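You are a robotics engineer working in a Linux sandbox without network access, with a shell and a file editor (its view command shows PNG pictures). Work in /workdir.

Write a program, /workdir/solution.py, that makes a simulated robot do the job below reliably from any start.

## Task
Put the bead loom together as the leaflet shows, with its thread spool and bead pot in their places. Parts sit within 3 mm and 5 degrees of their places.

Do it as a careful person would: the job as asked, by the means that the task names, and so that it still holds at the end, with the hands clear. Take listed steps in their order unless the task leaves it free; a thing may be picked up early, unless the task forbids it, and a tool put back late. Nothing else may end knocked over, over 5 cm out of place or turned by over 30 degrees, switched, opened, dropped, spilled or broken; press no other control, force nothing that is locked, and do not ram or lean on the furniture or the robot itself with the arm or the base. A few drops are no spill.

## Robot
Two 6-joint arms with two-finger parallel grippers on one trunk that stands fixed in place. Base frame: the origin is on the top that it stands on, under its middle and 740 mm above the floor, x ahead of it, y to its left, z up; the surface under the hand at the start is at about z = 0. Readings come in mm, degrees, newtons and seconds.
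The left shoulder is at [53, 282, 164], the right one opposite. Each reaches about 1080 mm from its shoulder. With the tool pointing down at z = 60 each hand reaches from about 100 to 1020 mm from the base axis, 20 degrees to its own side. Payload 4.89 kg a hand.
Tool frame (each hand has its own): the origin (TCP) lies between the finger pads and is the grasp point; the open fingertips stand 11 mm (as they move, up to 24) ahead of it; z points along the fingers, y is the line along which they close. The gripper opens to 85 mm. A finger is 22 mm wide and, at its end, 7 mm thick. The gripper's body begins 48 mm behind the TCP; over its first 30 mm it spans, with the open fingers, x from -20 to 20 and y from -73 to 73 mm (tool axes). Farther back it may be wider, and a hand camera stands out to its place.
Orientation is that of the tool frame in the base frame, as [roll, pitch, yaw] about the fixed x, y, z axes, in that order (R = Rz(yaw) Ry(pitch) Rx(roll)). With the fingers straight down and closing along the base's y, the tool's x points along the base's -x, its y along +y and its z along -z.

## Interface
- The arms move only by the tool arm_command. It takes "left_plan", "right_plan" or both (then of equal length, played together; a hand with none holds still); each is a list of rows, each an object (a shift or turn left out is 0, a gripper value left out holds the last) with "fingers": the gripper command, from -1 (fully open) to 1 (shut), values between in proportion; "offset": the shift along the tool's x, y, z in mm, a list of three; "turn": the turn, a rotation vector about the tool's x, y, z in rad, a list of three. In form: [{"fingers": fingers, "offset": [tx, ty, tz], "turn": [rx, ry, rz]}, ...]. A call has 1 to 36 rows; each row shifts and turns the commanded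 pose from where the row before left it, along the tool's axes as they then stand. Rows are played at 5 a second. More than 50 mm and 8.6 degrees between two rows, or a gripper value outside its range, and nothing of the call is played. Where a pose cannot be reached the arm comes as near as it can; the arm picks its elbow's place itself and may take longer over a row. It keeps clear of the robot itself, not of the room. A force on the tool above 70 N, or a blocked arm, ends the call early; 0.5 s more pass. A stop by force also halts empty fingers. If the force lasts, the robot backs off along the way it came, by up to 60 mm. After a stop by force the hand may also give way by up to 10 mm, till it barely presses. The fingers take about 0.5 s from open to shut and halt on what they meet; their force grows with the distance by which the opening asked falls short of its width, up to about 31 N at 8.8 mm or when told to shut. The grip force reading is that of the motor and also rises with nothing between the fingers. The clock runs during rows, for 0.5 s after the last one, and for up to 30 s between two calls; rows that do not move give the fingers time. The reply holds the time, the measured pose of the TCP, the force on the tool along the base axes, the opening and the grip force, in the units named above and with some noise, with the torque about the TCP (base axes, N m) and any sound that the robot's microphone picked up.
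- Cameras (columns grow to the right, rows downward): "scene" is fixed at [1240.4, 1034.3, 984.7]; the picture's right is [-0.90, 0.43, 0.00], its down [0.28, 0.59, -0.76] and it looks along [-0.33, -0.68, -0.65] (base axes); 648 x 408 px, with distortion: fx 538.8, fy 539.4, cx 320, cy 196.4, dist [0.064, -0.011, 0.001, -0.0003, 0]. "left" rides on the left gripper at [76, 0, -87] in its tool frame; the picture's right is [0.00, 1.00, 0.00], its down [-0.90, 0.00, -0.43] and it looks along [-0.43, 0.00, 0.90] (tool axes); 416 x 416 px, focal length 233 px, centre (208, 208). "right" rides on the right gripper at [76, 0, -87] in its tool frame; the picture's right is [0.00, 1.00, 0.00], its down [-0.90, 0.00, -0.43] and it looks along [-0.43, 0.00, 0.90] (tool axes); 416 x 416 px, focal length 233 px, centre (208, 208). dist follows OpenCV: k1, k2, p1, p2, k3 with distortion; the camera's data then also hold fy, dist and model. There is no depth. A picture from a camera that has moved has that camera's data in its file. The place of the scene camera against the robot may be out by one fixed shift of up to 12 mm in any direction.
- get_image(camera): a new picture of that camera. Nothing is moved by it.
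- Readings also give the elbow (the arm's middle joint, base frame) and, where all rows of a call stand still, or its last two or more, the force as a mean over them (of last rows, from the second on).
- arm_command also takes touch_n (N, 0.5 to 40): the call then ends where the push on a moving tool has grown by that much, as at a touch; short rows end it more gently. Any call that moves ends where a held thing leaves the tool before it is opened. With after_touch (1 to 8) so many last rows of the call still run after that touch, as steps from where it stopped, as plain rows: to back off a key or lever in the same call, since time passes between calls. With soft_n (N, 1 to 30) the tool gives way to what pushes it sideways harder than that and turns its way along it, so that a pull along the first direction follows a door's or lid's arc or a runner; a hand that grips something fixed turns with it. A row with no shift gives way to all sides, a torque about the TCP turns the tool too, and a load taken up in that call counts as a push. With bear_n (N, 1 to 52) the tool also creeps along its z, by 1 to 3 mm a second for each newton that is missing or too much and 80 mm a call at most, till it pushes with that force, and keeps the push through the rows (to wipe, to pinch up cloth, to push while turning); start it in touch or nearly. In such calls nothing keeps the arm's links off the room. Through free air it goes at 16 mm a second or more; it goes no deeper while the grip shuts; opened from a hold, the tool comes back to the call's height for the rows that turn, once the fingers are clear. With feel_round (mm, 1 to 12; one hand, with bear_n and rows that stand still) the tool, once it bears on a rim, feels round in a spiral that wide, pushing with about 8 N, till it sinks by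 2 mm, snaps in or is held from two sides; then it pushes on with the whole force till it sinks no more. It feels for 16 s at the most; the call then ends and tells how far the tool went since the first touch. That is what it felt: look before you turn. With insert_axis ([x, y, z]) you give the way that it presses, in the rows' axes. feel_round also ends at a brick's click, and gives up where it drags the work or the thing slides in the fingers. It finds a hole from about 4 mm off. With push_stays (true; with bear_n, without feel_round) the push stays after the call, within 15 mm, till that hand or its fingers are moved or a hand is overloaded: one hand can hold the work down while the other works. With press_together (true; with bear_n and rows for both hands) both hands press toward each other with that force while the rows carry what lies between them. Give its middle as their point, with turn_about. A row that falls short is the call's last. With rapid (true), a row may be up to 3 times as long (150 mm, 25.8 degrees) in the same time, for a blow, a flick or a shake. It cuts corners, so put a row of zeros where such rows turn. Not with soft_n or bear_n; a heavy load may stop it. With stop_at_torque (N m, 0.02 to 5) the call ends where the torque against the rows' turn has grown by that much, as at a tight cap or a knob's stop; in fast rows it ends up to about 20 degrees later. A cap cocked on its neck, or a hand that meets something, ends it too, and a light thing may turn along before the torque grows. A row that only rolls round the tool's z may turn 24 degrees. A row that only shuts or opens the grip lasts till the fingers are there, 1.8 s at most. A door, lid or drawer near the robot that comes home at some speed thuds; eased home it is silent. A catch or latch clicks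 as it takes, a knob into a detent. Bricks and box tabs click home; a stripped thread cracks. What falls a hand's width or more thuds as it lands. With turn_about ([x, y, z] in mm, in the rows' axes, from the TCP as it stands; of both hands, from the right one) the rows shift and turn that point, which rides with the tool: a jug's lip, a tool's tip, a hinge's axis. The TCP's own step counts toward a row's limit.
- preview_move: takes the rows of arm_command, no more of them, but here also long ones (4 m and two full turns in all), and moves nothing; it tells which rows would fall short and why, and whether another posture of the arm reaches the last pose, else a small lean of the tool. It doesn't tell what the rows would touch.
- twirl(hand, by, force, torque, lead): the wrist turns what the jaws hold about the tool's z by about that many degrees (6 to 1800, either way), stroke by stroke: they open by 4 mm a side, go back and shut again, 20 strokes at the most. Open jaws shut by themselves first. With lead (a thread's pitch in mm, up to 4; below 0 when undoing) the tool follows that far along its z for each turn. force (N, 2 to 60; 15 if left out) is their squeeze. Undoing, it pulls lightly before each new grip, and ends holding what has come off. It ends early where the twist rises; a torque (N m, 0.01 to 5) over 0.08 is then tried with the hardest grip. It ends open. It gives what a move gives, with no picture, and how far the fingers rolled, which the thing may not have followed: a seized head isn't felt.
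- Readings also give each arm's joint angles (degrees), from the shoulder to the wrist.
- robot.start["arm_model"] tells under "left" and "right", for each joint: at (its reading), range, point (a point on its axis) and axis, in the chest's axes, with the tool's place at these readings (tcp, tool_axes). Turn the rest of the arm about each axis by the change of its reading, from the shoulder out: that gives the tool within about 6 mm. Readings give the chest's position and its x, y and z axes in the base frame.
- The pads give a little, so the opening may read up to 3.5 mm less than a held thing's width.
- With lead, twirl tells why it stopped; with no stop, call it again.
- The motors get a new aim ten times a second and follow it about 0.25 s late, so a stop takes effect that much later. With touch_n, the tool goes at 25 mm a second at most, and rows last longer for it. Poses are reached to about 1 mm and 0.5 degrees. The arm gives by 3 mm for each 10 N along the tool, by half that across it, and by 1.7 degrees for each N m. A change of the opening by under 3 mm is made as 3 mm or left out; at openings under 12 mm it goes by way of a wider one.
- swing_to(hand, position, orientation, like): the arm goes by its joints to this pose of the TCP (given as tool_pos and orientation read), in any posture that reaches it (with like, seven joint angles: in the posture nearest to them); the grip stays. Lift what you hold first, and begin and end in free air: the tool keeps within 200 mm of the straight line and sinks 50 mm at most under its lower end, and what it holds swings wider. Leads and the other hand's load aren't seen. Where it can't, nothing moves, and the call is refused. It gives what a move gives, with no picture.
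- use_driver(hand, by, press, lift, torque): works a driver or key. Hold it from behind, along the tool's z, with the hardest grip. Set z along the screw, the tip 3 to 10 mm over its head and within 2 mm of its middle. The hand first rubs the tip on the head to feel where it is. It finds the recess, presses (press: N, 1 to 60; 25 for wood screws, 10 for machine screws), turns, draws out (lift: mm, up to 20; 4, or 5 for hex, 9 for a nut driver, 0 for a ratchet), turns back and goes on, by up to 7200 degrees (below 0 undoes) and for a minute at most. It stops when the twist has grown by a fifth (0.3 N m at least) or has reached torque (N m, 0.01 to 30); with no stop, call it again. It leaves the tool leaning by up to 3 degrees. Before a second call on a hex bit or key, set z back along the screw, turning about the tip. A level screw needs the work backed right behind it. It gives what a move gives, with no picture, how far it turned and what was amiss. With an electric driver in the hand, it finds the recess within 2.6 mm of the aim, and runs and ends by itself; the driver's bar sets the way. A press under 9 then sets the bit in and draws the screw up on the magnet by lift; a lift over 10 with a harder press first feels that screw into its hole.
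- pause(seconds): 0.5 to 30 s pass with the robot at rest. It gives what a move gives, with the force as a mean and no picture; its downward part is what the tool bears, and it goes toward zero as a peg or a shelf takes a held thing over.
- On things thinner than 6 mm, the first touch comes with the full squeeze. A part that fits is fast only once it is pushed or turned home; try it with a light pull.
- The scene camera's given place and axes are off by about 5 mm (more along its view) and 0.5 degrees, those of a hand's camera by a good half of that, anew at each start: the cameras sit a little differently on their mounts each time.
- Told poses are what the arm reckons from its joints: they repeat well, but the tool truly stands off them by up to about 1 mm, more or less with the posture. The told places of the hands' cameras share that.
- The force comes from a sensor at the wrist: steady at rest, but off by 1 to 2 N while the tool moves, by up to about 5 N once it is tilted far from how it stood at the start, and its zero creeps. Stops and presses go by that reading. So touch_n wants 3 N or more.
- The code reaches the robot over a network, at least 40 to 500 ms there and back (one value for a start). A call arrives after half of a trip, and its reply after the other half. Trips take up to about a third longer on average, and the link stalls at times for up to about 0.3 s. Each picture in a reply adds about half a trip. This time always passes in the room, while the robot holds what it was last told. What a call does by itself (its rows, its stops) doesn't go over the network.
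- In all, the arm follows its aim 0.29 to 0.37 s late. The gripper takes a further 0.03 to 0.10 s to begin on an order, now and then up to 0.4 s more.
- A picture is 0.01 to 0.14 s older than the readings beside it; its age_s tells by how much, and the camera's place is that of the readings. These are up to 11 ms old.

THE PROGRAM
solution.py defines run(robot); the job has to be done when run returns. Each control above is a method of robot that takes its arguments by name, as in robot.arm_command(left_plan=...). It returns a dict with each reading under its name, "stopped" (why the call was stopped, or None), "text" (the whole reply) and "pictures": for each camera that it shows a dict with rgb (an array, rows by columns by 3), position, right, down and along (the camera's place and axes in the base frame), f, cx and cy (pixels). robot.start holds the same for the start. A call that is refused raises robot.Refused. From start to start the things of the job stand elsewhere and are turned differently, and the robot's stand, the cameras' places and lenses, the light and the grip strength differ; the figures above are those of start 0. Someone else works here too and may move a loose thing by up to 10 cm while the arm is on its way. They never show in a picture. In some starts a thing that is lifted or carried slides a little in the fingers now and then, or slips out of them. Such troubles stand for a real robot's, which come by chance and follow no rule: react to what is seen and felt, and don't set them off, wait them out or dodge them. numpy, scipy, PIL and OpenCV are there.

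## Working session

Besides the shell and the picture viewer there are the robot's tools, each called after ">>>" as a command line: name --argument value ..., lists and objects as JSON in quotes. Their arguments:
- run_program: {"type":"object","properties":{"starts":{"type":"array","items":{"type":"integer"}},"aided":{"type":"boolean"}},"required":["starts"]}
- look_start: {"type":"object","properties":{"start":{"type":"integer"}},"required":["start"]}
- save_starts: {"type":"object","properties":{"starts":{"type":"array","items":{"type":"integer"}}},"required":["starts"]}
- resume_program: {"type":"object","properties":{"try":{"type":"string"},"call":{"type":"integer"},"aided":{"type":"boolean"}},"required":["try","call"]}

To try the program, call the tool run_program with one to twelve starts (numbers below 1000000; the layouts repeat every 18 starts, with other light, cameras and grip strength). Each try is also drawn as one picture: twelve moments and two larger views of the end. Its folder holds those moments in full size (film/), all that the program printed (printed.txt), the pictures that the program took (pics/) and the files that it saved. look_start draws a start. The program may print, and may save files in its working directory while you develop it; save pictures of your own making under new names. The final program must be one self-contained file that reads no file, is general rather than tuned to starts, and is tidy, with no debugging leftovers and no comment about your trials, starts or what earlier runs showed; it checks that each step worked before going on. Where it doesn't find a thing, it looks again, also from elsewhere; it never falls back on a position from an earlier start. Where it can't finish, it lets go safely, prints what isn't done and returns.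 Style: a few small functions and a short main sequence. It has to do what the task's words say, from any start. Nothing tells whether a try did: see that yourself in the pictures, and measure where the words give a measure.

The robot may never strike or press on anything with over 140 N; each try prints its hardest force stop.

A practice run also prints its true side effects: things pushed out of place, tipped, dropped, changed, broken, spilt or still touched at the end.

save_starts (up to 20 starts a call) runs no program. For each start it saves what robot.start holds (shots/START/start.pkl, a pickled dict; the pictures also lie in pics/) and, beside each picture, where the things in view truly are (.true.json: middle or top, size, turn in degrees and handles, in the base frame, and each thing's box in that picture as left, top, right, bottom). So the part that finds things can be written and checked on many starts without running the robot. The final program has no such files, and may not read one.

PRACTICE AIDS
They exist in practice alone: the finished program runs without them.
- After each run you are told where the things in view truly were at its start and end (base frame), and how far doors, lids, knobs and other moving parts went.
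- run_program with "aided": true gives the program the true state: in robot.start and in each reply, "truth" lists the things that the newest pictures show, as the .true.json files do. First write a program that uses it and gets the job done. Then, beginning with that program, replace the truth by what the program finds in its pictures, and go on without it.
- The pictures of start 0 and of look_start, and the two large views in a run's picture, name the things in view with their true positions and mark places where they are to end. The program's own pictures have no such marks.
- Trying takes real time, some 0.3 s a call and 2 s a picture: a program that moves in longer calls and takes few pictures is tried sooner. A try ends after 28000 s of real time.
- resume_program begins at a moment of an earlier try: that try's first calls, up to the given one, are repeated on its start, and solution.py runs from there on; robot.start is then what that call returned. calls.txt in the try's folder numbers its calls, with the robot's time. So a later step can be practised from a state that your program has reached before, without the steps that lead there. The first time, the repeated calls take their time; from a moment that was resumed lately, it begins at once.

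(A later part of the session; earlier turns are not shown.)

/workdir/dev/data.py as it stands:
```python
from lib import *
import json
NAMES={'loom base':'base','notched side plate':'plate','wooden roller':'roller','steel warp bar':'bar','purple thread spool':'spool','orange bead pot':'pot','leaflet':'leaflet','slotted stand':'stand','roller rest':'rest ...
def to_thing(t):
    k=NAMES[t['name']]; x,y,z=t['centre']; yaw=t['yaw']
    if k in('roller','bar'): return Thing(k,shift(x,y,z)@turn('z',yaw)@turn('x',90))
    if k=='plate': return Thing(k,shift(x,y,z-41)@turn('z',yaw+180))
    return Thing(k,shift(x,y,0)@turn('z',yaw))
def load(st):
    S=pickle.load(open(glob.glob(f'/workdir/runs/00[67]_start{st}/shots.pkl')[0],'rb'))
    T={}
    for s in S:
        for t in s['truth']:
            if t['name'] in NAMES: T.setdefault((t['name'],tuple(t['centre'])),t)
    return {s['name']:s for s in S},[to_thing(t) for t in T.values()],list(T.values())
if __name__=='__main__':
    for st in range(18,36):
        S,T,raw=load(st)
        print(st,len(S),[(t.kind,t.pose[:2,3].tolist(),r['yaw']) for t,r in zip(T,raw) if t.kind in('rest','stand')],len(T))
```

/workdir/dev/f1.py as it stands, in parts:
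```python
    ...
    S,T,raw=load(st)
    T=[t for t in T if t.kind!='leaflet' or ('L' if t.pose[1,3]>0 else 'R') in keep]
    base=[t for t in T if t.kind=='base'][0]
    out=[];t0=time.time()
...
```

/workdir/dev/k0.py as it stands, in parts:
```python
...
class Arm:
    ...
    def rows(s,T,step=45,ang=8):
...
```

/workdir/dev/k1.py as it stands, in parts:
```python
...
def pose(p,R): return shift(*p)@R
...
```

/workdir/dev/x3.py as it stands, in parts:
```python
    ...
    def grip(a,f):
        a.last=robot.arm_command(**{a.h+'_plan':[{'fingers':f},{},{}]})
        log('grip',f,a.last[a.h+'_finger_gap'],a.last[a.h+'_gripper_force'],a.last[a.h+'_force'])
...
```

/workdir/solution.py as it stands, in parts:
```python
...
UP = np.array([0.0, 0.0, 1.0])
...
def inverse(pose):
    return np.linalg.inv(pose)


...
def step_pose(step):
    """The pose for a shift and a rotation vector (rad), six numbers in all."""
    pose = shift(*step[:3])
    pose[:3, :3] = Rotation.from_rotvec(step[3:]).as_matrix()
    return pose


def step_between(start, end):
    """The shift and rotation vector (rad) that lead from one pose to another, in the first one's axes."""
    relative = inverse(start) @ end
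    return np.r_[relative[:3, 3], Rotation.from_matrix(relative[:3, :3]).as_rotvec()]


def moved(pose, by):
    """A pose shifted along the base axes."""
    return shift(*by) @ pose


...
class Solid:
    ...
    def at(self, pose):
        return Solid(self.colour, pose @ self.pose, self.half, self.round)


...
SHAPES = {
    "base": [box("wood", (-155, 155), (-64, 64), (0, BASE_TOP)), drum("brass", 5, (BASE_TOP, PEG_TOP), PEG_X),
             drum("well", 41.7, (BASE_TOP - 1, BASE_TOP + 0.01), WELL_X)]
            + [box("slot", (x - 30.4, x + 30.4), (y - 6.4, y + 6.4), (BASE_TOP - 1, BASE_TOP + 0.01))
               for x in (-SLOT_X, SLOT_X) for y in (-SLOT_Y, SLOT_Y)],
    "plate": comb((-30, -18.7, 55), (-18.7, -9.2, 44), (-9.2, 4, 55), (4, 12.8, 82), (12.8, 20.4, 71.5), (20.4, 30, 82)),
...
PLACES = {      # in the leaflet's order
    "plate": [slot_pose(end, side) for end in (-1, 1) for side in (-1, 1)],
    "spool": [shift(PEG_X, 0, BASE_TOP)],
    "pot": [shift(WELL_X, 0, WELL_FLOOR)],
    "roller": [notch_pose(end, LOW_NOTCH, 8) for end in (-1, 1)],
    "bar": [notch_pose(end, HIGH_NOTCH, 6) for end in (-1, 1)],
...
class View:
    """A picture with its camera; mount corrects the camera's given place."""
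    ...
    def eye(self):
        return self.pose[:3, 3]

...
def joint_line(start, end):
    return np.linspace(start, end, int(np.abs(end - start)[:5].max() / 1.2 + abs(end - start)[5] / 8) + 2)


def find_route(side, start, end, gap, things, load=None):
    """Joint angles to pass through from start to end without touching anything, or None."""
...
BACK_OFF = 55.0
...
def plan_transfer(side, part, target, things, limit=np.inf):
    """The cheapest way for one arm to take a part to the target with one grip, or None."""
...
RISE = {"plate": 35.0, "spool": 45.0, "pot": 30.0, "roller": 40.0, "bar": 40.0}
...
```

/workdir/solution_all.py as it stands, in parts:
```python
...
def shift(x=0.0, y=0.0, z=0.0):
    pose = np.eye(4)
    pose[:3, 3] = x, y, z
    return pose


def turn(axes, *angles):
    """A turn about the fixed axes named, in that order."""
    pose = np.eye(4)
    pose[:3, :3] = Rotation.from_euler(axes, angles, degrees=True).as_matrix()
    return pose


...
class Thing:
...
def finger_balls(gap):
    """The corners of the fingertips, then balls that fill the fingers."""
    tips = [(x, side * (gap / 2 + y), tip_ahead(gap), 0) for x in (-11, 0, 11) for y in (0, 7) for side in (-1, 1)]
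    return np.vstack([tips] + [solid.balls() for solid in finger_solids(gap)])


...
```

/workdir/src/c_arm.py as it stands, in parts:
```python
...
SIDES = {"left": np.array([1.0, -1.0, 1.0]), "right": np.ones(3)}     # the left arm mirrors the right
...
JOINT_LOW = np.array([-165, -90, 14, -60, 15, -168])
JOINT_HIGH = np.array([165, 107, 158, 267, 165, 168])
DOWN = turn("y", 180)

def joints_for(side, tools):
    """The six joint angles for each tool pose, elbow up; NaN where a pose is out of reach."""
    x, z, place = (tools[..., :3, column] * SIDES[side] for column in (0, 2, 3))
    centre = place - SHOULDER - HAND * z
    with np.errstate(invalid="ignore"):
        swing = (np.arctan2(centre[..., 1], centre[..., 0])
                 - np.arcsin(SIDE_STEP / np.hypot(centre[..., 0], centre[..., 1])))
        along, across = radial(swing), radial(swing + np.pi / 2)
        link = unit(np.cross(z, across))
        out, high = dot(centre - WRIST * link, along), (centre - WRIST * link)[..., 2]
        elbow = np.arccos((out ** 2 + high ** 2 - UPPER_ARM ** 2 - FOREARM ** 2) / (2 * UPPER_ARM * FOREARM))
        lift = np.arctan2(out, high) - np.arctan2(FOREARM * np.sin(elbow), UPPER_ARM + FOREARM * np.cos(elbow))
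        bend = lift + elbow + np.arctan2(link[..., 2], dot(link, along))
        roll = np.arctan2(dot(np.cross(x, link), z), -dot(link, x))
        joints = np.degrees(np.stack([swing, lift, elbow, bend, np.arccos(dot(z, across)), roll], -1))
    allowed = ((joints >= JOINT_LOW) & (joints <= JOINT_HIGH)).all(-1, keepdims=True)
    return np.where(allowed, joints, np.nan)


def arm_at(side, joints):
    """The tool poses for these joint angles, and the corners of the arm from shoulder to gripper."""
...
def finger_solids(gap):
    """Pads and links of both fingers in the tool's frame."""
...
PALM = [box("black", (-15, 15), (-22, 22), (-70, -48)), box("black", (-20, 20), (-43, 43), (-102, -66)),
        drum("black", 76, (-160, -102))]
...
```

View /workdir/v/a.png

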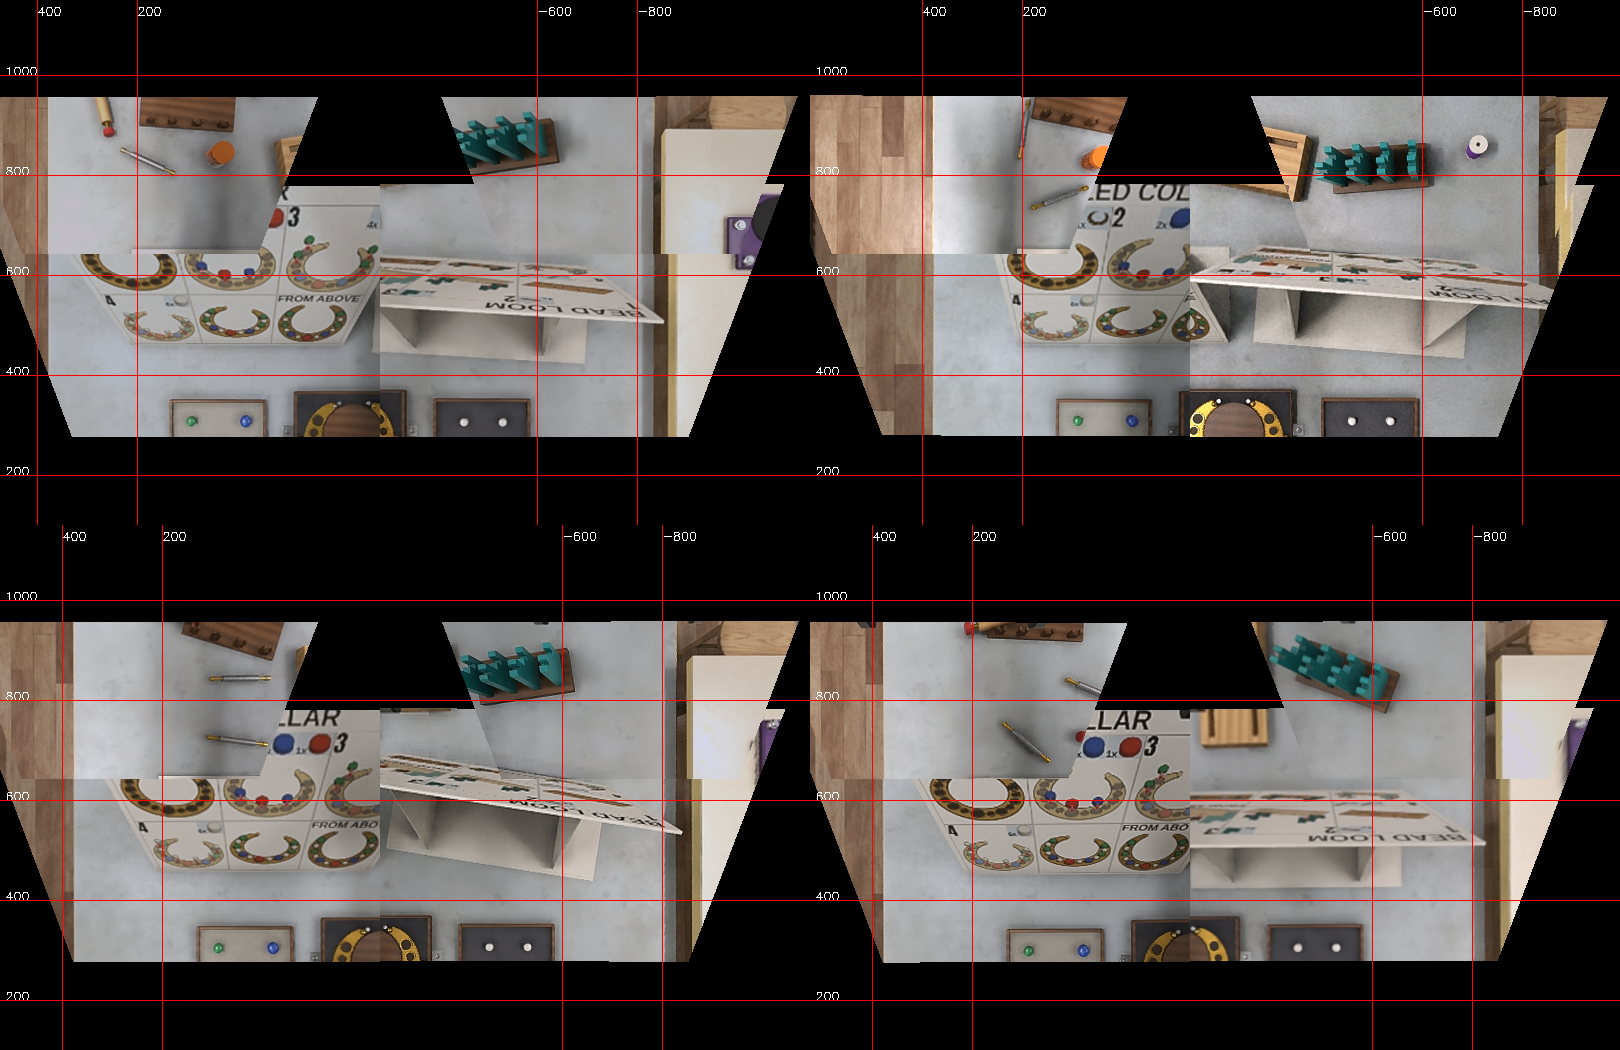

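```bash
cd /workdir/dev && python3 - <<'E'
s=open('f1.py').read()
s=s.replace("""    T=[t for t in T if t.kind!='leaflet' or ('L' if t.pose[1,3]>0 else 'R') in keep]
""","""    cy=[t.pose[1,3] for t in T if t.kind=='leaflet' and t.pose[1,3]>0][0]
    T=[t for t in T if t.kind!='leaflet']+[Thing('leaflet',shift(x,y)@turn('z',a)) for x,y,a in eval(keep)]
""")
open('f3.py','w').write(s)
E
export OMP_NUM_THREADS=1 OPENBLAS_NUM_THREADS=1; for k in "[(400,cy+270,0),(400,cy-720,180)]" "[(400,cy+270,0),(554,0,90)]" "[(400,cy+270,0),(554,0,-90)]"; do echo == kept $k; (timeout 250 python3 f3.py $k 18 19 20 21 22 23 24 25 26 > /tmp/o1 2>&1 & timeout 250 python3 f3.py $k 27 28 29 30 31 32 33 34 35 > /tmp/o2 2>&1; wait); cat /tmp/o1 /tmp/o2; done
```

```text
== kept [(400,cy+270,0),(400,cy-720,180)]
18 4s roll17(44,46) barl11(21,20)
19 3s roll8(20,0)
20 3s plar5(30,30E) roll9(33,30)
21 3s plar4(20,20E) rolr6(22,28) barl9(21,21)
22 2s plar5(30,30E) barl7(10,22)
23 2s plar5(30,30E) roll5(20,28) roll7(18,11) barl7(20,20)
24 3s rolr8(20,0) roll11(22,14) barl9(0,30)
25 3s roll6(30,31)
26 2s plal4(40,40) roll7(14,41) barl6(10,36)
27 3s plar4(40,40) roll6(18,14)
28 3s plar3(30,30) roll3(10,31) barl7(20,20)
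29 4s roll7(30,33) barl8(11,10) barr18(48,40)
30 2s plar4(40,40)
31 3s roll8(14,46)
32 2s plate:NONE+(909,-133)>+(757,164) spor4(30,30)
33 3s roll3(22,22) roll5(25,28)
34 3s roll4(14,14)
35 4s plar4(20,20E) plal4(20,20E) plal6(30,30E) rolr4(21,21) barl11(33,30) bar:NONE-(967,457)>+(924,-90)
== kept [(400,cy+270,0),(554,0,90)]
18 7s spor3(30,30) roller:NONE+(971,188)>+(845,77) barl11(21,25)
19 3s plar4(30,30) roller:NONE-(1028,185)>+(768,-78) barl6(5,0)
20 4s plar3(10,10E) plate:NONE+(814,-274)>+(902,126) roller:NONE-(1016,76)>+(881,-115) barl6(20,25)
21 4s rolr8(31,38) barl10(21,25)
22 2s plate:NONE+(906,-297)>+(917,97) roll6(10,46) barl7(10,31)
23 3s plate:NONE+(843,-236)>+(848,167) roll6(22,28) roll7(18,18) barl8(30,30)
24 3s rolr9(20,0) roller:NONE+(1001,51)>+(858,47) barl11(0,45)
25 5s roller:NONE+(975,31)>+(836,-216) barl9(20,28)
26 3s plate:NONE+(867,-155)>-(1011,6) roller:NONE+(969,482)>+(1022,-37) barl7(20,40)
27 4s plate:NONE+(831,-224)>+(878,129) potl4(30,30) roll10(20,30)
28 3s plar4(30,30) plar4(40,40) roll3(10,10) barl7(20,20)
29 6s rolr17(42,54) barl8(11,10) bar:NONE-(858,210)>+(833,-184)
30 2s plar10(50,50) roll5(21,28)
31 4s roller:NONE+(950,395)>+(983,-89) barl12(30,38)
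32 2s plar6(30,30E) plal8(30,30E) plate:NONE+(909,-133)>+(969,91)
33 3s roll3(22,22) roll5(22,14)
34 3s plar6(20,20E) roll5(14,27)
35 3s plar4(20,20E) plar5(40,40) plate:NONE+(797,-210)>+(966,117) roll8(20,44) barl11(33,30) bar:NONE-(967,457)>+(924,-90)
== kept [(400,cy+270,0),(554,0,-90)]
18 5s rolr4(10,0) roller:NONE+(971,188)>+(845,77) barl18(21,67)
19 3s plate:NONE+(883,-154)>+(818,158) roll9(20,5)
20 5s plate:NONE+(814,-274)+(831,-231)>+(902,126)+(818,119) roll4(14,10) roller:NONE+(1016,76)>+(881,-115) barl6(10,10) barl8(5,35)
21 3s rolr8(25,32) barl14(11,61)
22 3s plar4(30,30) plar7(50,50) roll9(0,50) barl10(10,51)
23 3s plar3(10,10) plate:NONE+(835,-191)>+(848,167) roll5(20,28) roll8(18,36) barl10(20,48)
24 3s rolr8(20,0) roll11(22,14) barl6(11,10) barl16(0,65)
25 5s roll5(14,10) roller:NONE+(975,31)>+(836,-216) barl15(10,65)
26 3s plate:NONE+(879,-200)+(867,-155)>-(1011,6)+(1005,-78) roll18(28,48) barl8(30,41)
27 3s plar4(10,10) plate:NONE+(831,-224)>+(878,129) roll10(18,41)
28 3s plar4(30,30) plate:NONE+(907,-307)>+(931,77) potl3(30,30) roll10(10,11) barl7(20,20)
29 7s potl4(30,30) roller:NONE+(989,37)>+(836,-214) barl8(11,14) bar:NONE-(858,210)>+(833,-184)
30 3s plate:NONE+(928,-236)+(947,-194)>+(856,179)+(772,185) roll7(21,44)
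31 4s plate:NONE+(865,-257)>+(967,-47) potr4(30,30) roll5(5,5) roller:NONE+(722,176)>+(983,-89) barl15(30,36)
32 3s plar5(30,30E) plate:NONE+(909,-133)+(901,-87)>+(969,91)+(757,164) spor10(50,50)
33 4s plar4(20,20) potl10(40,40) roll3(22,22) roller:NONE+(926,178)>+(753,-163)
34 2s plate:NONE+(781,-203)>+(792,132) roll8(14,46)
35 3s plar4(20,20E) plar7(40,40) plate:NONE+(797,-210)>+(966,117) roll7(10,46) barl13(33,45) bar:NONE-(967,457)>+(924,-90)
```

```bash
cd /workdir
python3 - <<'E'
p='/workdir/src/c_arm.py'; s=open(p).read()
s=s.replace('''def joints_for(side, tools):
    """The six joint angles for each tool pose, elbow up; NaN where a pose is out of reach."""''','''def joints_for(side, tools, leeway=0.0):
    """The six joint angles for each tool pose, elbow up; NaN where a pose is out of reach."""''')
s=s.replace("((joints >= JOINT_LOW) & (joints <= JOINT_HIGH))","((joints >= JOINT_LOW - leeway) & (joints <= JOINT_HIGH + leeway))")
open(p,'w').write(s)
E
cat > src/f_hand.py <<'E'


# ---------------------------------------------------------------- moving

class Setback(Exception):
    """A step did not work out."""


def straight(start, end):
    """Poses along the straight way from one pose to another."""
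    return np.array([start @ step_pose(share * step_between(start, end)) for share in np.linspace(0, 1, 9)])


def rows_along(poses, stride):
    """Rows that lead through closely spaced poses, gently at both ends and by at most stride mm each."""
    steps = np.array([step_between(a, b) for a, b in zip(poses, poses[1:])])
    lengths = np.maximum(np.linalg.norm(steps[:, :3], axis=1), 330 * np.linalg.norm(steps[:, 3:], axis=1))
    ends = np.r_[0, np.cumsum(lengths + 1e-6)]
    count = int(np.ceil(ends[-1] / stride)) + 2 * (ends[-1] > stride)
    speeds = np.minimum(np.minimum(np.arange(count), np.arange(count)[::-1]) + 1, 3)
    stops = np.interp(np.r_[0, np.cumsum(speeds)] / speeds.sum() * ends[-1], ends, np.arange(len(ends)))
    index = np.minimum(stops.astype(int), len(steps) - 1)
    poses = [poses[i] @ step_pose((stop - i) * steps[i]) for i, stop in zip(index, stops)]
    steps = [step_between(a, b).tolist() for a, b in zip(poses, poses[1:])]
    return [{"offset": step[:3], "turn": step[3:]} for step in steps]


class Hand:
    """One arm with its gripper and camera."""

    def __init__(self, robot, side):
        self.robot, self.side, self.reading = robot, side, robot.start
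        self.mount = np.eye(4)
        self.held, self.hold = None, None      # the thing in the fingers, and its pose in the tool's frame

    @property
    def pose(self):
        return shift(*self.reading[self.side + "_tool_pos"]) @ turn("xyz", *self.reading[self.side + "_orientation"])

    @property
    def gap(self):
        return self.reading[self.side + "_finger_gap"]

    def command(self, rows, **options):
        """Plays the rows; tells whether they ended at a touch."""
        for first in range(0, len(rows), 36):
            self.reading = self.robot.arm_command(**{self.side + "_plan": rows[first:first + 36]}, **options)
            note(self.side, self.reading["time"], len(rows), options, self.pose[:3, 3].round(1), self.gap, self.reading[self.side + "_force"], self.reading["stopped"])
            if self.held:
                self.held.pose = self.pose @ self.hold
            stop = self.reading["stopped"]
            if stop and "as was asked" in stop:
                return True
            if stop and "feel_round" not in options:
                raise Setback(f"the {self.side} arm {stop}")
        return False

    def slide(self, pose, stride=15.0, **options):
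        """Moves in a straight line; tells whether it ended at a touch."""
        return self.command(rows_along(straight(self.pose, pose), stride) + [{}], **options)

    def travel(self, pose, things):
        """Moves to a pose by a way that is clear of the things."""
        balls = finger_balls(round(self.gap))
        if self.held:
            load = np.vstack([solid.at(self.hold).balls() for solid in SHAPES[self.held.kind]])
            balls = np.vstack([balls, load])
        start, end = joints_for(self.side, self.pose, 12), joints_for(self.side, pose, 6)
        others = [thing for thing in things if thing is not self.held]
        route = np.isfinite(start + end).all() and find_route(self.side, start, end, balls, others)
        if not route:
            raise Setback(f"the {self.side} arm has no free way")
        for a, b in zip([start] + route, route):
            self.command(rows_along(arm_at(self.side, joint_line(a, b))[0], 32 if self.held else 45) + [{}])

    def set_gap(self, gap):
        self.command([{"fingers": float(np.clip(1 - gap / 42.5, -1, 1))}, {}])

    def view(self):
        picture = self.robot.get_image(camera=self.side)["pictures"][self.side]
        return View(picture, self.mount, [solid.at(self.pose) for solid in finger_solids(self.gap) + PALM])
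E
cat > dev/y1.py <<'E'


import pickle
np.set_printoptions(precision=2,suppress=True,linewidth=170)
LOG=open('log.txt','w')
def note(*a): print(*a,file=LOG,flush=True)
NAMES={'loom base':'base','notched side plate':'plate','wooden roller':'roller','steel warp bar':'bar','purple thread spool':'spool','orange bead pot':'pot','leaflet':'leaflet','slotted stand':'stand','roller rest':'rest'}
def to_thing(t):
    k=NAMES[t['name']]; x,y,z=t['centre']; yaw=t['yaw']
    if k in('roller','bar'): return Thing(k,shift(x,y,z)@turn('z',yaw)@turn('x',90))
    if k=='plate': return Thing(k,shift(x,y,z-41)@turn('z',yaw+180))
    return Thing(k,shift(x,y,0)@turn('z',yaw))
SHOTS=[]
def snap(robot,hands,cam,name):
    r=robot.get_image(camera=cam)
    h=hands.get(cam)
    SHOTS.append(dict(name=name,hand=cam,pic=r['pictures'][cam],T=h and h.pose,gap=h and h.gap,truth=r.get('truth'),held=h and h.held and (h.held.kind,h.hold)))
    pickle.dump(SHOTS,open('shots.pkl','wb'))
    return [t for t in r['truth'] if t['name'] in NAMES]
LEAFLET_GRIP=shift(0,55,265)@turn('x',-29.8)@shift(0,0,-10)@DOWN
def half_span(pose): return np.abs(pose[1,:2])@[210,96.5]
def leaflet_way(home,edge):
    out=np.sign(edge)
    yaw0=np.degrees(np.arctan2(home[1,0],home[0,0])); yaw1=0 if out>0 else 180
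    d=(yaw1-yaw0+180)%360-180
    way=[home]
    for s in np.linspace(0,1,10):
        R=turn('z',yaw0+s*d)
        way.append(shift(430-30*s,edge-out*(half_span(R)+8),0)@R)
    return way
def carry_leaflet(hand,lf,way,things):
    tools=[np.array([w@LEAFLET_GRIP@turn('z',f) for w in way]) for f in(0,180)]
    q=[np.abs(joints_for(hand.side,t)[:,5]).max() for t in tools]
    tools=tools[int(np.nanargmin(q))]
    hand.set_gap(45)
    hand.travel(tools[0]@shift(0,0,-70),things)
    hand.slide(tools[0])
    hand.set_gap(0)
    hand.held,hand.hold=lf,inverse(hand.pose)@lf.pose
    hand.slide(moved(tools[0],45*UP),8)
    note('weight',hand.robot.pause(seconds=0.5)[hand.side+'_force'],hand.reading[hand.side+'_wrist_torque'])
    P=np.vstack([straight(a,b)[1:] for a,b in zip([hand.pose]+list(moved(tools[1:],45*UP)),moved(tools[1:],45*UP))])
    hand.command(rows_along(np.vstack([[hand.pose],P]),18)+[{}])
    hand.slide(moved(tools[-1],8*UP),8)
    hand.slide(moved(tools[-1],-2*UP),2,touch_n=4)
    hand.held=None
    hand.set_gap(45)
    hand.slide(hand.pose@shift(0,0,-70))
def park(hand,things):
    s=SIDES[hand.side][1]
    hand.travel(shift(430,-s*330,430)@DOWN,things)
def run(robot):
    hands={s:Hand(robot,s) for s in SIDES}
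    raw={}
    def learn(ts):
        for t in ts: raw.setdefault((t['name'],tuple(t['centre'])),t)
    for h in hands.values(): h.slide(moved(h.pose,90*UP),30)
    for c in('scene','left','right'): learn(snap(robot,hands,c,'first'+c))
    things=[to_thing(t) for t in raw.values()]
    lfs=sorted([t for t in things if t.kind=='leaflet'],key=lambda t:-t.pose[1,3])
    cy=lfs[0].pose[1,3]
    ways={}
    for h,lf,edge in zip(hands.values(),lfs,(cy+378,cy-832)):
        h.travel(shift(480,np.sign(edge)*520,430)@turn('y',15)@DOWN,things); snap(robot,hands,h.side,'strip'+h.side)
        ways[h.side]=leaflet_way(lf.pose,edge)
        carry_leaflet(h,lf,ways[h.side],things)
        park(h,things)
    raw={}
    learn(snap(robot,hands,'scene','cleared'))
    for h in hands.values():
        h.travel(shift(720,-SIDES[h.side][1]*250,330)@turn('y',-10)@DOWN,things); learn(snap(robot,hands,h.side,'ov'+h.side)); park(h,things)
    note([t for t in raw.values() if t['name']=='leaflet'])
    things=lfs+[to_thing(t) for t in raw.values() if t['name']!='leaflet']
    base=[t for t in things if t.kind=='base'][0]
    def update(thing,ts):
        c=[to_thing(t) for t in ts if NAMES[t['name']]==thing.kind]
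        if c:
            n=min(c,key=lambda t:np.linalg.norm(t.pose[:3,3]-thing.pose[:3,3]))
            d=np.linalg.norm(n.pose[:3,3]-thing.pose[:3,3])
            if d>1: note('MOVED',thing.kind,n.pose[:3,3]-thing.pose[:3,3])
            thing.pose=n.pose
    active=None
    for kind,places in PLACES.items():
        parts=[t for t in things if t.kind==kind]; places=list(places)
        while parts:
            best=None
            for p in parts:
                tr=plan_transfer(p,[base.pose@q for q in places],things,best[0].cost if best else np.inf)
                if tr: best=tr,p
            if not best: note('NONE',kind); break
            tr,p=best; h=hands[tr.side]; parts.remove(p)
            place=places.pop(int(np.argmin([np.linalg.norm((base.pose@q)[:3,3]-tr.target[:3,3]) for q in places])))
            note('====',kind,tr.side,tr.cost,tr.grip.opening,tr.source[:3,3],tr.target[:3,3],(tr.source@tr.grip.tool)[:3,2],(tr.target@tr.grip.tool)[:3,2])
            if active and active is not h: park(active,things)
            active=h
            try:
                sym=inverse(p.pose)@tr.source; goal=inverse(base.pose)@tr.target
                h.set_gap(tr.grip.opening)
                h.travel(tr.source@tr.grip.tool@shift(0,0,-BACK_OFF),things)
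                update(p,snap(robot,hands,h.side,'pre'+kind))
                tool=p.pose@sym@tr.grip.tool
                h.slide(tool@shift(0,0,-40))
                h.slide(tool,5,touch_n=4)
                h.set_gap(0)
                h.held,h.hold=p,inverse(h.pose)@p.pose@sym
                h.slide(moved(h.pose,RISE[kind]*UP),6)
                h.travel(moved(tr.target,RISE[kind]*UP)@inverse(h.hold),things)
                ts=snap(robot,hands,h.side,'above'+kind); update(base,ts)
                note('held truth',[t for t in ts if NAMES[t['name']]==kind and t['foot_top_z'][0]>30],'thought',p.pose[:3,3])
                target=base.pose@goal
                entry={'plate':14,'spool':32,'pot':8,'roller':18,'bar':14}[kind]
                h.slide(moved(target,(entry+4)*UP)@inverse(h.hold),6)
                h.slide(moved(target,(entry+3)*UP)@inverse(h.hold),6)
                snap(robot,hands,h.side,'near'+kind)
                touch=h.slide(moved(target,-8*UP)@inverse(h.hold),2,touch_n=4)
                note('height',touch,p.pose[2,3]-target[2,3],h.reading[h.side+'_wrist_torque'])
                if p.pose[2,3]-target[2,3]>5:
                    snap(robot,hands,h.side,'rim'+kind)
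                    h.command([{},{}],bear_n=10,feel_round=4,insert_axis=(-h.pose[2,:3]).tolist())
                    note(h.reading['text'].split('\n')[-3:])
                    note('height',p.pose[:3,3]-target[:3,3])
                h.held=None
                h.set_gap(tr.grip.opening)
                h.slide(h.pose@shift(0,0,-BACK_OFF),10)
                ts=snap(robot,hands,h.side,'after'+kind)
                note('after',[(t['centre'],t['yaw'],t['tilt'],t['foot_top_z']) for t in ts if NAMES[t['name']]==kind and np.linalg.norm(np.array(t['centre'][:2])-target[:2,3])<30],target[:3,3])
                update(base,ts)
            except Setback as e:
                note('SETBACK',e); h.held=None; h.set_gap(tr.grip.opening)
                h.slide(moved(h.pose,40*UP)); update(p,snap(robot,hands,'scene','lost'))
    park(active,things)
    for h,lf in list(zip(hands.values(),lfs))[::-1]:
        way=ways[h.side][::-1]
        carry_leaflet(h,lf,way,things); park(h,things)
E
cat src/*.py dev/y1.py > solution.py
cat > dev/dry.py <<'E'
import sys,pickle,numpy as np,os,json,glob
ns={'__name__':'x'}
src=open('/workdir/solution.py').read(); os.chdir('/tmp')
exec(compile(src,'/workdir/solution.py','exec'),ns)
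from scipy.spatial.transform import Rotation
st=int(sys.argv[1])%18
S=pickle.load(open(glob.glob(f'/workdir/runs/00[67]_start{st+18}/shots.pkl')[0],'rb'))
TR=list({(t['name'],tuple(t['centre'])):t for s in S for t in s['truth']}.values())
class Fake:
    def __init__(s):
        s.start=pickle.load(open(f'/workdir/shots/{st}/start.pkl','rb')); s.r=dict(s.start)
        s.T={h:ns['shift'](*s.start[h+'_tool_pos'])@ns['turn']('xyz',*s.start[h+'_orientation']) for h in('left','right')}
    def arm_command(s,**k):
        for h in s.T:
            assert len(k.get(h+'_plan',[]))<=36
            for row in k.get(h+'_plan',[]):
                st=np.r_[row.get('offset',[0,0,0]),row.get('turn',[0,0,0])]
                assert np.linalg.norm(st[:3])<50 and np.linalg.norm(st[3:])<0.15,st
                s.T[h]=s.T[h]@ns['step_pose'](st)
                if 'fingers' in row: s.r[h+'_finger_gap']=42.5*(1-row['fingers'])
                if not np.isfinite(ns['joints_for'](h,s.T[h],5)).all(): print('reach',h,s.T[h][:3,3])
                s.r['time']+=.2
            s.r[h+'_tool_pos']=s.T[h][:3,3]; s.r[h+'_orientation']=Rotation.from_matrix(s.T[h][:3,:3]).as_euler('xyz',degrees=True)
        s.r['time']+=1; s.r['stopped']=None; s.r['text']=''
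        return dict(s.r)
    def get_image(s,camera): return dict(s.r,truth=TR)
    def pause(s,seconds): return s.r
ns['run'](Fake())
E
time python3 dev/dry.py 4; grep -c . /tmp/log.txt; grep -E "====|SETB|NONE" /tmp/log.txt; tail -1 /tmp/log.txt
```

```text
254
==== plate right 0.3 26 [ 934. -385.    5.] [ 833. -127.    6.] [-0. -0. -1.] [-0.  0. -1.]
==== plate right 1.2211162480588036 26 [ 920. -341.    5.] [833.  97.   6.] [ 0.17  0.05 -0.98] [-0.    0.17 -0.98]
==== plate right 2.0105877414188713 26 [ 892. -254.    5.] [ 917. -127.    6.] [-0.17 -0.05 -0.98] [-0.    0.17 -0.98]
==== plate right 5.037008010258118 74 [ 906. -297.    5.] [917.  97.   6.] [ 0.15 -0.48 -0.87] [ 0.5   0.   -0.87]
==== spool right 1.1200326468672537 48 [1023. -231.    0.] [875.  21.  20.] [ 0.34  0.04 -0.94] [ 0.3  -0.17 -0.94]
==== pot right 0.25510204081632154 56 [747. 198.   0.] [875. -51.  12.] [ 0.1   0.14 -0.98] [-0.    0.17 -0.98]
==== roller left 1.274948172121705 36 [794. 337.  11.] [875. 111.  54.] [ 0. -0. -1.] [-0.  0. -1.]
==== roller left 2.5744542370767456 36 [793. 267.  11.] [ 875. -141.   54.] [-0.17 -0.02 -0.98] [ 0.17 -0.42 -0.89]
==== bar left 3.835021473138152 26 [894. 182.   6.] [875.   80.5  80.5] [-0.  0. -1.] [ 0.   -0.09 -1.  ]
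==== bar left 6.402895829049479 26 [868. 440.   6.] [ 875.  -110.5   80.5] [-0.17 -0.05 -0.98] [ 0.17 -0.34 -0.93]
left 575.599999999997 16 {} [430. 330. 430.] 45.0 [0.0, 0.0, 0.0] None
real	0m4.809s
user	0m4.498s
sys	0m0.297s
```

>>> run_program --starts '[4]' --aided true

```text
start 4: the program crashed; ended at 485 s after 252 calls; force stops 0; side effects: jc leaflet was pushed out of place; picture: runs/010_start4/film.png
truly, at the start (base frame, mm): loom base middle [875.0, -15.0, 26.0], turned -90.0 degrees; notched side plate middle [934.0, -385.0, 46.0], turned 18.0 degrees; notched side plate middle [920.0, -341.0, 46.0], turned 18.0 degrees; notched side plate middle [906.0, -297.0, 46.0], turned 18.0 degrees; notched side plate middle [892.0, -254.0, 46.0], turned 18.0 degrees; wooden roller middle [794.0, 337.0, 11.0], turned 78.0 degrees; steel warp bar middle [894.0, 182.0, 6.0], turned -90.0 degrees; wooden roller middle [793.0, 267.0, 11.0], turned -82.0 degrees; steel warp bar middle [868.0, 440.0, 6.0], turned -73.0 degrees; purple thread spool middle [1023.0, -231.0, 19.0], turned 141.0 degrees; orange bead pot middle [747.0, 198.0, 18.0], turned 24.0 degrees; leaflet middle [537.0, -260.0, 133.0], turned 106.0 degrees; leaflet middle [554.0, 235.0, 133.0], turned -90.0 degrees; blue gemstone middle [308.0, 217.0, 13.0], turned -90.0 degrees; slotted stand middle [913.0, -319.0, 8.0], turned 108.0 degrees; green gemstone middle [250.0, 216.0, 12.0], turned -90.0 degrees
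truly, at the end (base frame, mm): loom base middle [875.0, -16.0, 26.0], turned -90.0 degrees; notched side plate middle [833.0, -128.0, 49.0], turned -90.0 degrees; notched side plate middle [832.0, 97.0, 49.0], turned 90.0 degrees; notched side plate middle [917.0, 97.0, 49.0], turned 90.0 degrees; notched side plate middle [918.0, -127.0, 49.0], turned -90.0 degrees; wooden roller middle [875.0, 111.0, 56.0], turned 90.0 degrees; steel warp bar middle [875.0, 80.0, 83.0], turned -90.0 degrees; wooden roller middle [875.0, -142.0, 56.0], turned 90.0 degrees; steel warp bar middle [875.0, -111.0, 83.0], turned 91.0 degrees; purple thread spool middle [874.0, 21.0, 39.0], turned 106.0 degrees; orange bead pot middle [875.0, -52.0, 30.0], turned 60.0 degrees; leaflet middle [480.0, -377.0, 52.0], turned 131.0 degrees; white gemstone middle [310.0, -183.0, 12.0], turned -91.0 degrees; white gemstone middle [255.0, -247.0, 12.0], turned -91.0 degrees; small stone tray middle [254.0, -219.0, 6.0], turned -91.0 degrees; white gemstone middle [255.0, -172.0, 12.0], turned -90.0 degrees
Traceback (most recent call last):
  File "solution.py", line 872, in run
    carry_leaflet(h,lf,way,things); park(h,things)
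    ~~~~~~~~~~~~~^^^^^^^^^^^^^^^^^
  File "solution.py", line 782, in carry_leaflet
    hand.slide(moved(tools[-1],8*UP),8)
    ~~~~~~~~~~^^^^^^^^^^^^^^^^^^^^^^^^^
  File "solution.py", line 717, in slide
    return self.command(rows_along(straight(self.pose, pose), stride) + [{}], **options)
           ~~~~~~~~~~~~^^^^^^^^^^^^^^^^^^^^^^^^^^^^^^^^^^^^^^^^^^^^^^^^^^^^^^^^^^^^^^^^^
  File "solution.py", line 712, in command
    raise Setback(f"the {self.side} arm {stop}")
<run_path>.Setback: the right arm stopped in row 7 (right hand): the held thing left the tool; the commanded pose is now the measured one
```

```bash
cd /workdir && cut -c1-260 runs/010_start4/log.txt | awk 'NR<=32 || NR>265' | sed 's/the force on the tool changed.*//' ; grep -E "====|height|after|MOVED|held truth|^\[|SETB" runs/010_start4/log.txt | cut -c1-420
```

```text
left 2.1 7 {} [527.1 191.3 436.2] 85.3 [0.8, 0.4, -0.7] None
right 4.2 7 {} [ 598.8 -301.9  362.5] 85.3 [0.0, -0.3, -0.3] None
left 7.4 11 {} [479.2 520.1 430.2] 85.3 [0.8, -0.6, -0.8] None
left 9.0 2 {} [479.3 520.  430.1] 45.2 [1.0, -0.7, -0.9] None
left 12.7 15 {} [637.9 235.3 316.4] 45.2 [0.3, -0.7, -1.0] None
left 15.0 8 {} [604.4 234.9 256.3] 45.2 [0.3, -0.7, -1.5] None
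left 16.5 2 {} [604.7 234.8 256.6] 2.9 [2.0, -1.1, -1.1] None
left 19.0 9 {} [603.9 234.8 300.7] 2.9 [0.3, -1.0, -4.7] None
weight [0.6, -0.7, -4.4] [0.14, 0.01, -0.06]
left 28.0 44 {} [422.  495.  301.7] 2.9 [0.8, -0.1, -4.2] None
left 30.3 44 {} [400.7 558.3 301.3] 2.9 [-0.5, 0.2, -3.9] None
left 32.6 8 {} [399.7 558.9 266.1] 2.9 [-0.2, 0.0, 5.7] None
left 33.8 9 {'touch_n': 4} [399.7 558.8 266.3] 2.9 [1.5, 0.7, -1.9] stopped in row 3 (left hand): 
left 35.3 2 {} [399.6 558.7 266.4] 44.7 [1.1, 0.2, -0.4] None
left 37.6 8 {} [399.3 593.6 327.1] 44.7 [1.2, 0.1, -0.6] None
left 40.3 10 {} [430.2 329.7 430.5] 44.7 [0.5, 0.1, -0.1] None
right 42.8 9 {} [ 479.8 -520.4  430. ] 85.3 [0.6, -0.1, -0.4] None
right 44.4 2 {} [ 479.8 -520.3  430. ] 45.2 [0.8, -0.1, -0.3] None
right 48.2 15 {} [ 455.5 -283.4  317.1] 45.2 [-2.1, -1.2, 0.4] None
right 50.5 8 {} [ 489.4 -274.1  256.2] 45.2 [-2.6, -0.5, 0.5] None
right 52.0 2 {} [ 489.4 -274.1  255.8] 2.9 [-2.6, -0.6, 0.5] None
right 54.5 9 {} [ 488.7 -273.6  301. ] 2.9 [-2.4, -0.5, -2.7] None
weight [-2.3, -0.6, -2.7] [0.04, -0.15, -0.06]
right 63.3 35 {} [ 401.8 -540.1  301.4] 15.6 [5.9, 6.2, -5.3] None
right 65.6 8 {} [ 399.6 -547.2  270.5] 20.8 [5.0, 1.8, 11.6] None
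right 66.9 12 {'touch_n': 4} [ 399.1 -547.4  270.2] 2.9 [-3.0, -1.0, -4.6] stopped in row 4 (right hand): 
right 68.2 2 {} [ 399.5 -547.2  270.2] 44.7 [-2.4, -1.2, -1.1] None
right 70.5 8 {} [ 399.2 -582.2  330.7] 44.7 [-2.4, -1.0, -0.7] None
right 73.2 10 {} [ 430.8 -329.6  430. ] 44.7 [0.5, -0.7, -0.6] None
left 76.2 11 {} [720.1 250.  329.6] 44.7 [0.0, 0.5, 0.4] None
left 79.2 11 {} [429.3 330.8 428.6] 44.7 [0.3, 0.0, 0.0] None
right 82.1 11 {} [ 719.7 -250.2  330.1] 44.7 [-0.6, -0.4, -0.1] None
[{'name': 'leaflet', 'centre': [413.0, -499.0, 133.0], 'size': [420.0, 193.0, 265.0], 'yaw': 178.0, 'tilt': 0, 'foot_top_z': [0.0, 265.0]}, {'name': 'leaflet', 'centre': [400.0, 503.0, 133.0], 'size': [420.0, 193.0, 265.0], 'yaw': 0.0, 'tilt': 0, 'foot_top_z': [0.0, 265.0]}]
==== plate right 0.3 26 [ 934. -385.    5.] [ 833. -127.    6.] [-0. -0. -1.] [-0.  0. -1.]
held truth [{'name': 'notched side plate', 'centre': [834.0, -127.0, 78.0], 'size': [60.0, 12.0, 82.0], 'yaw': -90.0, 'tilt': 2, 'foot_top_z': [35.0, 120.0]}] thought [ 833.64 -127.17   40.41]
height True 16.198724303719246 [0.15, 0.05, 0.01]
['chest position: [0.0, 0.1, 164.1]', 'chest axes: [[1.0, 0.0, 0.0], [0.0, 1.0, 0.0], [0.0, 0.0, 1.0]]', 'stopped in row 2 (right hand): it sank and bears again, or is held from two sides; the commanded pose is now the measured one']
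height [ 0.13 -2.19  5.98]
after [([833.0, -127.0, 49.0], -90.0, 0, [8.0, 90.0])] [ 833. -127.    6.]
==== plate right 1.2211162480588036 26 [ 920. -341.    5.] [833.  97.   6.] [ 0.17  0.05 -0.98] [-0.    0.17 -0.98]
held truth [{'name': 'notched side plate', 'centre': [831.0, 97.0, 83.0], 'size': [60.0, 12.0, 82.0], 'yaw': 90.0, 'tilt': 0, 'foot_top_z': [41.0, 124.0]}] thought [831.82  97.39  41.69]
height True 2.497366064251594 [0.12, -0.09, 0.0]
after [([833.0, 97.0, 49.0], 90.0, 0, [8.0, 90.0])] [833.  97.   6.]
==== plate right 2.0105877414188713 26 [ 892. -254.    5.] [ 917. -127.    6.] [-0.17 -0.05 -0.98] [-0.    0.17 -0.98]
held truth [{'name': 'notched side plate', 'centre': [917.0, -126.0, 79.0], 'size': [60.0, 12.0, 82.0], 'yaw': -90.0, 'tilt': 3, 'foot_top_z': [37.0, 122.0]}] thought [ 916.77 -126.53   41.38]
height True 15.75788639858159 [0.15, -0.09, 0.01]
['chest position: [0.0, 0.1, 164.1]', 'chest axes: [[1.0, 0.0, 0.0], [0.0, 1.0, 0.0], [0.0, 0.0, 1.0]]', 'stopped in row 2 (right hand): it sank and bears again, or is held from two sides; the commanded pose is now the measured one']
height [-0.07 -2.86  5.16]
after [([917.0, -127.0, 49.0], -90.0, 0, [8.0, 90.0])] [ 917. -127.    6.]
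==== plate right 5.108114482805752 74 [ 906. -297.    5.] [917.  97.   6.] [ 0.15 -0.48 -0.87] [ 0.5   0.   -0.87]
held truth [{'name': 'notched side plate', 'centre': [916.0, 97.0, 82.0], 'size': [60.0, 12.0, 82.0], 'yaw': 90.0, 'tilt': 0, 'foot_top_z': [41.0, 123.0]}] thought [915.59  96.83  41.41]
height True 13.10070059569253 [0.14, -0.13, 0.08]
['chest position: [0.0, 0.1, 164.1]', 'chest axes: [[1.0, 0.0, 0.0], [0.0, 1.0, 0.0], [0.0, 0.0, 1.0]]', 'stopped in row 2 (right hand): it sank and bears again, or is held from two sides; the commanded pose is now the measured one']
height [-1.14  0.09  2.37]
after [([917.0, 97.0, 49.0], 90.0, 0, [8.0, 90.0])] [917.  97.   6.]
==== spool right 1.1200326468672537 48 [1023. -231.    0.] [875.  21.  20.] [ 0.34  0.04 -0.94] [ 0.3  -0.17 -0.94]
MOVED spool [-24.  77.   0.]
held truth [{'name': 'purple thread spool', 'centre': [874.0, 21.0, 85.0], 'size': [32.0, 30.0, 38.0], 'yaw': 106.0, 'tilt': 0, 'foot_top_z': [66.0, 104.0]}] thought [874.58  20.31  65.28]
height True 8.399999999999963 [0.04, -0.05, 0.03]
['chest position: [0.0, 0.1, 164.1]', 'chest axes: [[1.0, -0.0002, 0.0], [0.0002, 1.0, 0.0], [0.0, 0.0, 1.0]]', 'stopped in row 2 (right hand): it sank and bears again, or is held from two sides; the commanded pose is now the measured one']
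height [ 0.05 -1.18 -0.19]
after [([874.0, 21.0, 39.0], 106.0, 0, [20.0, 58.0])] [875.  21.  20.]
==== pot right 0.25510204081632154 56 [747. 198.   0.] [875. -52.  12.] [ 0.1   0.14 -0.98] [-0.    0.17 -0.98]
held truth [{'name': 'orange bead pot', 'centre': [876.0, -52.0, 59.0], 'size': [40.0, 40.0, 35.0], 'yaw': 59.0, 'tilt': 0, 'foot_top_z': [41.0, 77.0]}] thought [875.1  -52.35  41.6 ]
height True 0.3889089759709279 [0.14, -0.08, 0.04]
after [([875.0, -52.0, 30.0], 60.0, 0, [12.0, 47.0])] [875. -52.  12.]
==== roller left 1.274948172121705 36 [794. 337.  11.] [875. 110.  54.] [ 0. -0. -1.] [-0.  0. -1.]
held truth [{'name': 'wooden roller', 'centre': [876.0, 110.0, 93.0], 'size': [23.0, 118.0, 23.0], 'yaw': 89.0, 'tilt': 1, 'foot_top_z': [82.0, 105.0]}] thought [875.28 110.36  92.9 ]
height True 1.6988084756999058 [-0.1, 0.01, 0.01]
after [([875.0, 110.0, 56.0], 90.0, 0, [45.0, 67.0])] [875. 110.  54.]
==== roller left 2.6160090062924555 36 [793. 267.  11.] [ 875. -142.   54.] [-0.17 -0.02 -0.98] [ 0.17 -0.42 -0.89]
held truth [{'name': 'wooden roller', 'centre': [875.0, 110.0, 56.0], 'size': [23.0, 118.0, 23.0], 'yaw': 90.0, 'tilt': 0, 'foot_top_z': [45.0, 67.0]}, {'name': 'wooden roller', 'centre': [876.0, -141.0, 96.0], 'size': [23.0, 118.0, 23.0], 'yaw': 90.0, 'tilt': 27, 'foot_top_z': [80.0, 111.0]}] thought [ 876.29 -141.58   95.24]
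height True 1.3958281617132542 [-0.11, 0.17, -0.07]
after [([875.0, -141.0, 56.0], 90.0, 22, [41.0, 71.0])] [ 875. -142.   54.]
==== bar left 3.8424510481038583 26 [894. 182.   6.] [875.   79.5  80.5] [-0.  0. -1.] [ 0.   -0.09 -1.  ]
held truth [{'name': 'steel warp bar', 'centre': [875.0, 80.0, 121.0], 'size': [12.0, 118.0, 12.0], 'yaw': -90.0, 'tilt': 2, 'foot_top_z': [114.0, 127.0]}] thought [874.96  79.41 120.3 ]
height True 2.0952852414060033 [-0.19, 0.02, 0.02]
after [([875.0, 80.0, 83.0], -90.0, 0, [77.0, 89.0])] [875.   79.5  80.5]
==== bar left 9.276841980942876 26 [868. 440.   6.] [ 875.  -111.5   80.5] [-0.19  0.03 -0.98] [ 0.17 -0.34 -0.93]
held truth [{'name': 'steel warp bar', 'centre': [875.0, 80.0, 83.0], 'size': [12.0, 118.0, 12.0], 'yaw': -90.0, 'tilt': 0, 'foot_top_z': [77.0, 89.0]}, {'name': 'steel warp bar', 'centre': [873.0, -111.0, 121.0], 'size': [12.0, 118.0, 12.0], 'yaw': 91.0, 'tilt': 16, 'foot_top_z': [113.0, 129.0]}] thought [ 873.25 -111.53  121.28]
height True 2.719804422050643 [-0.06, 0.08, -0.08]
after [([875.0, -111.0, 83.0], 91.0, 23, [75.0, 91.0])] [ 875.  -111.5   80.5]
```

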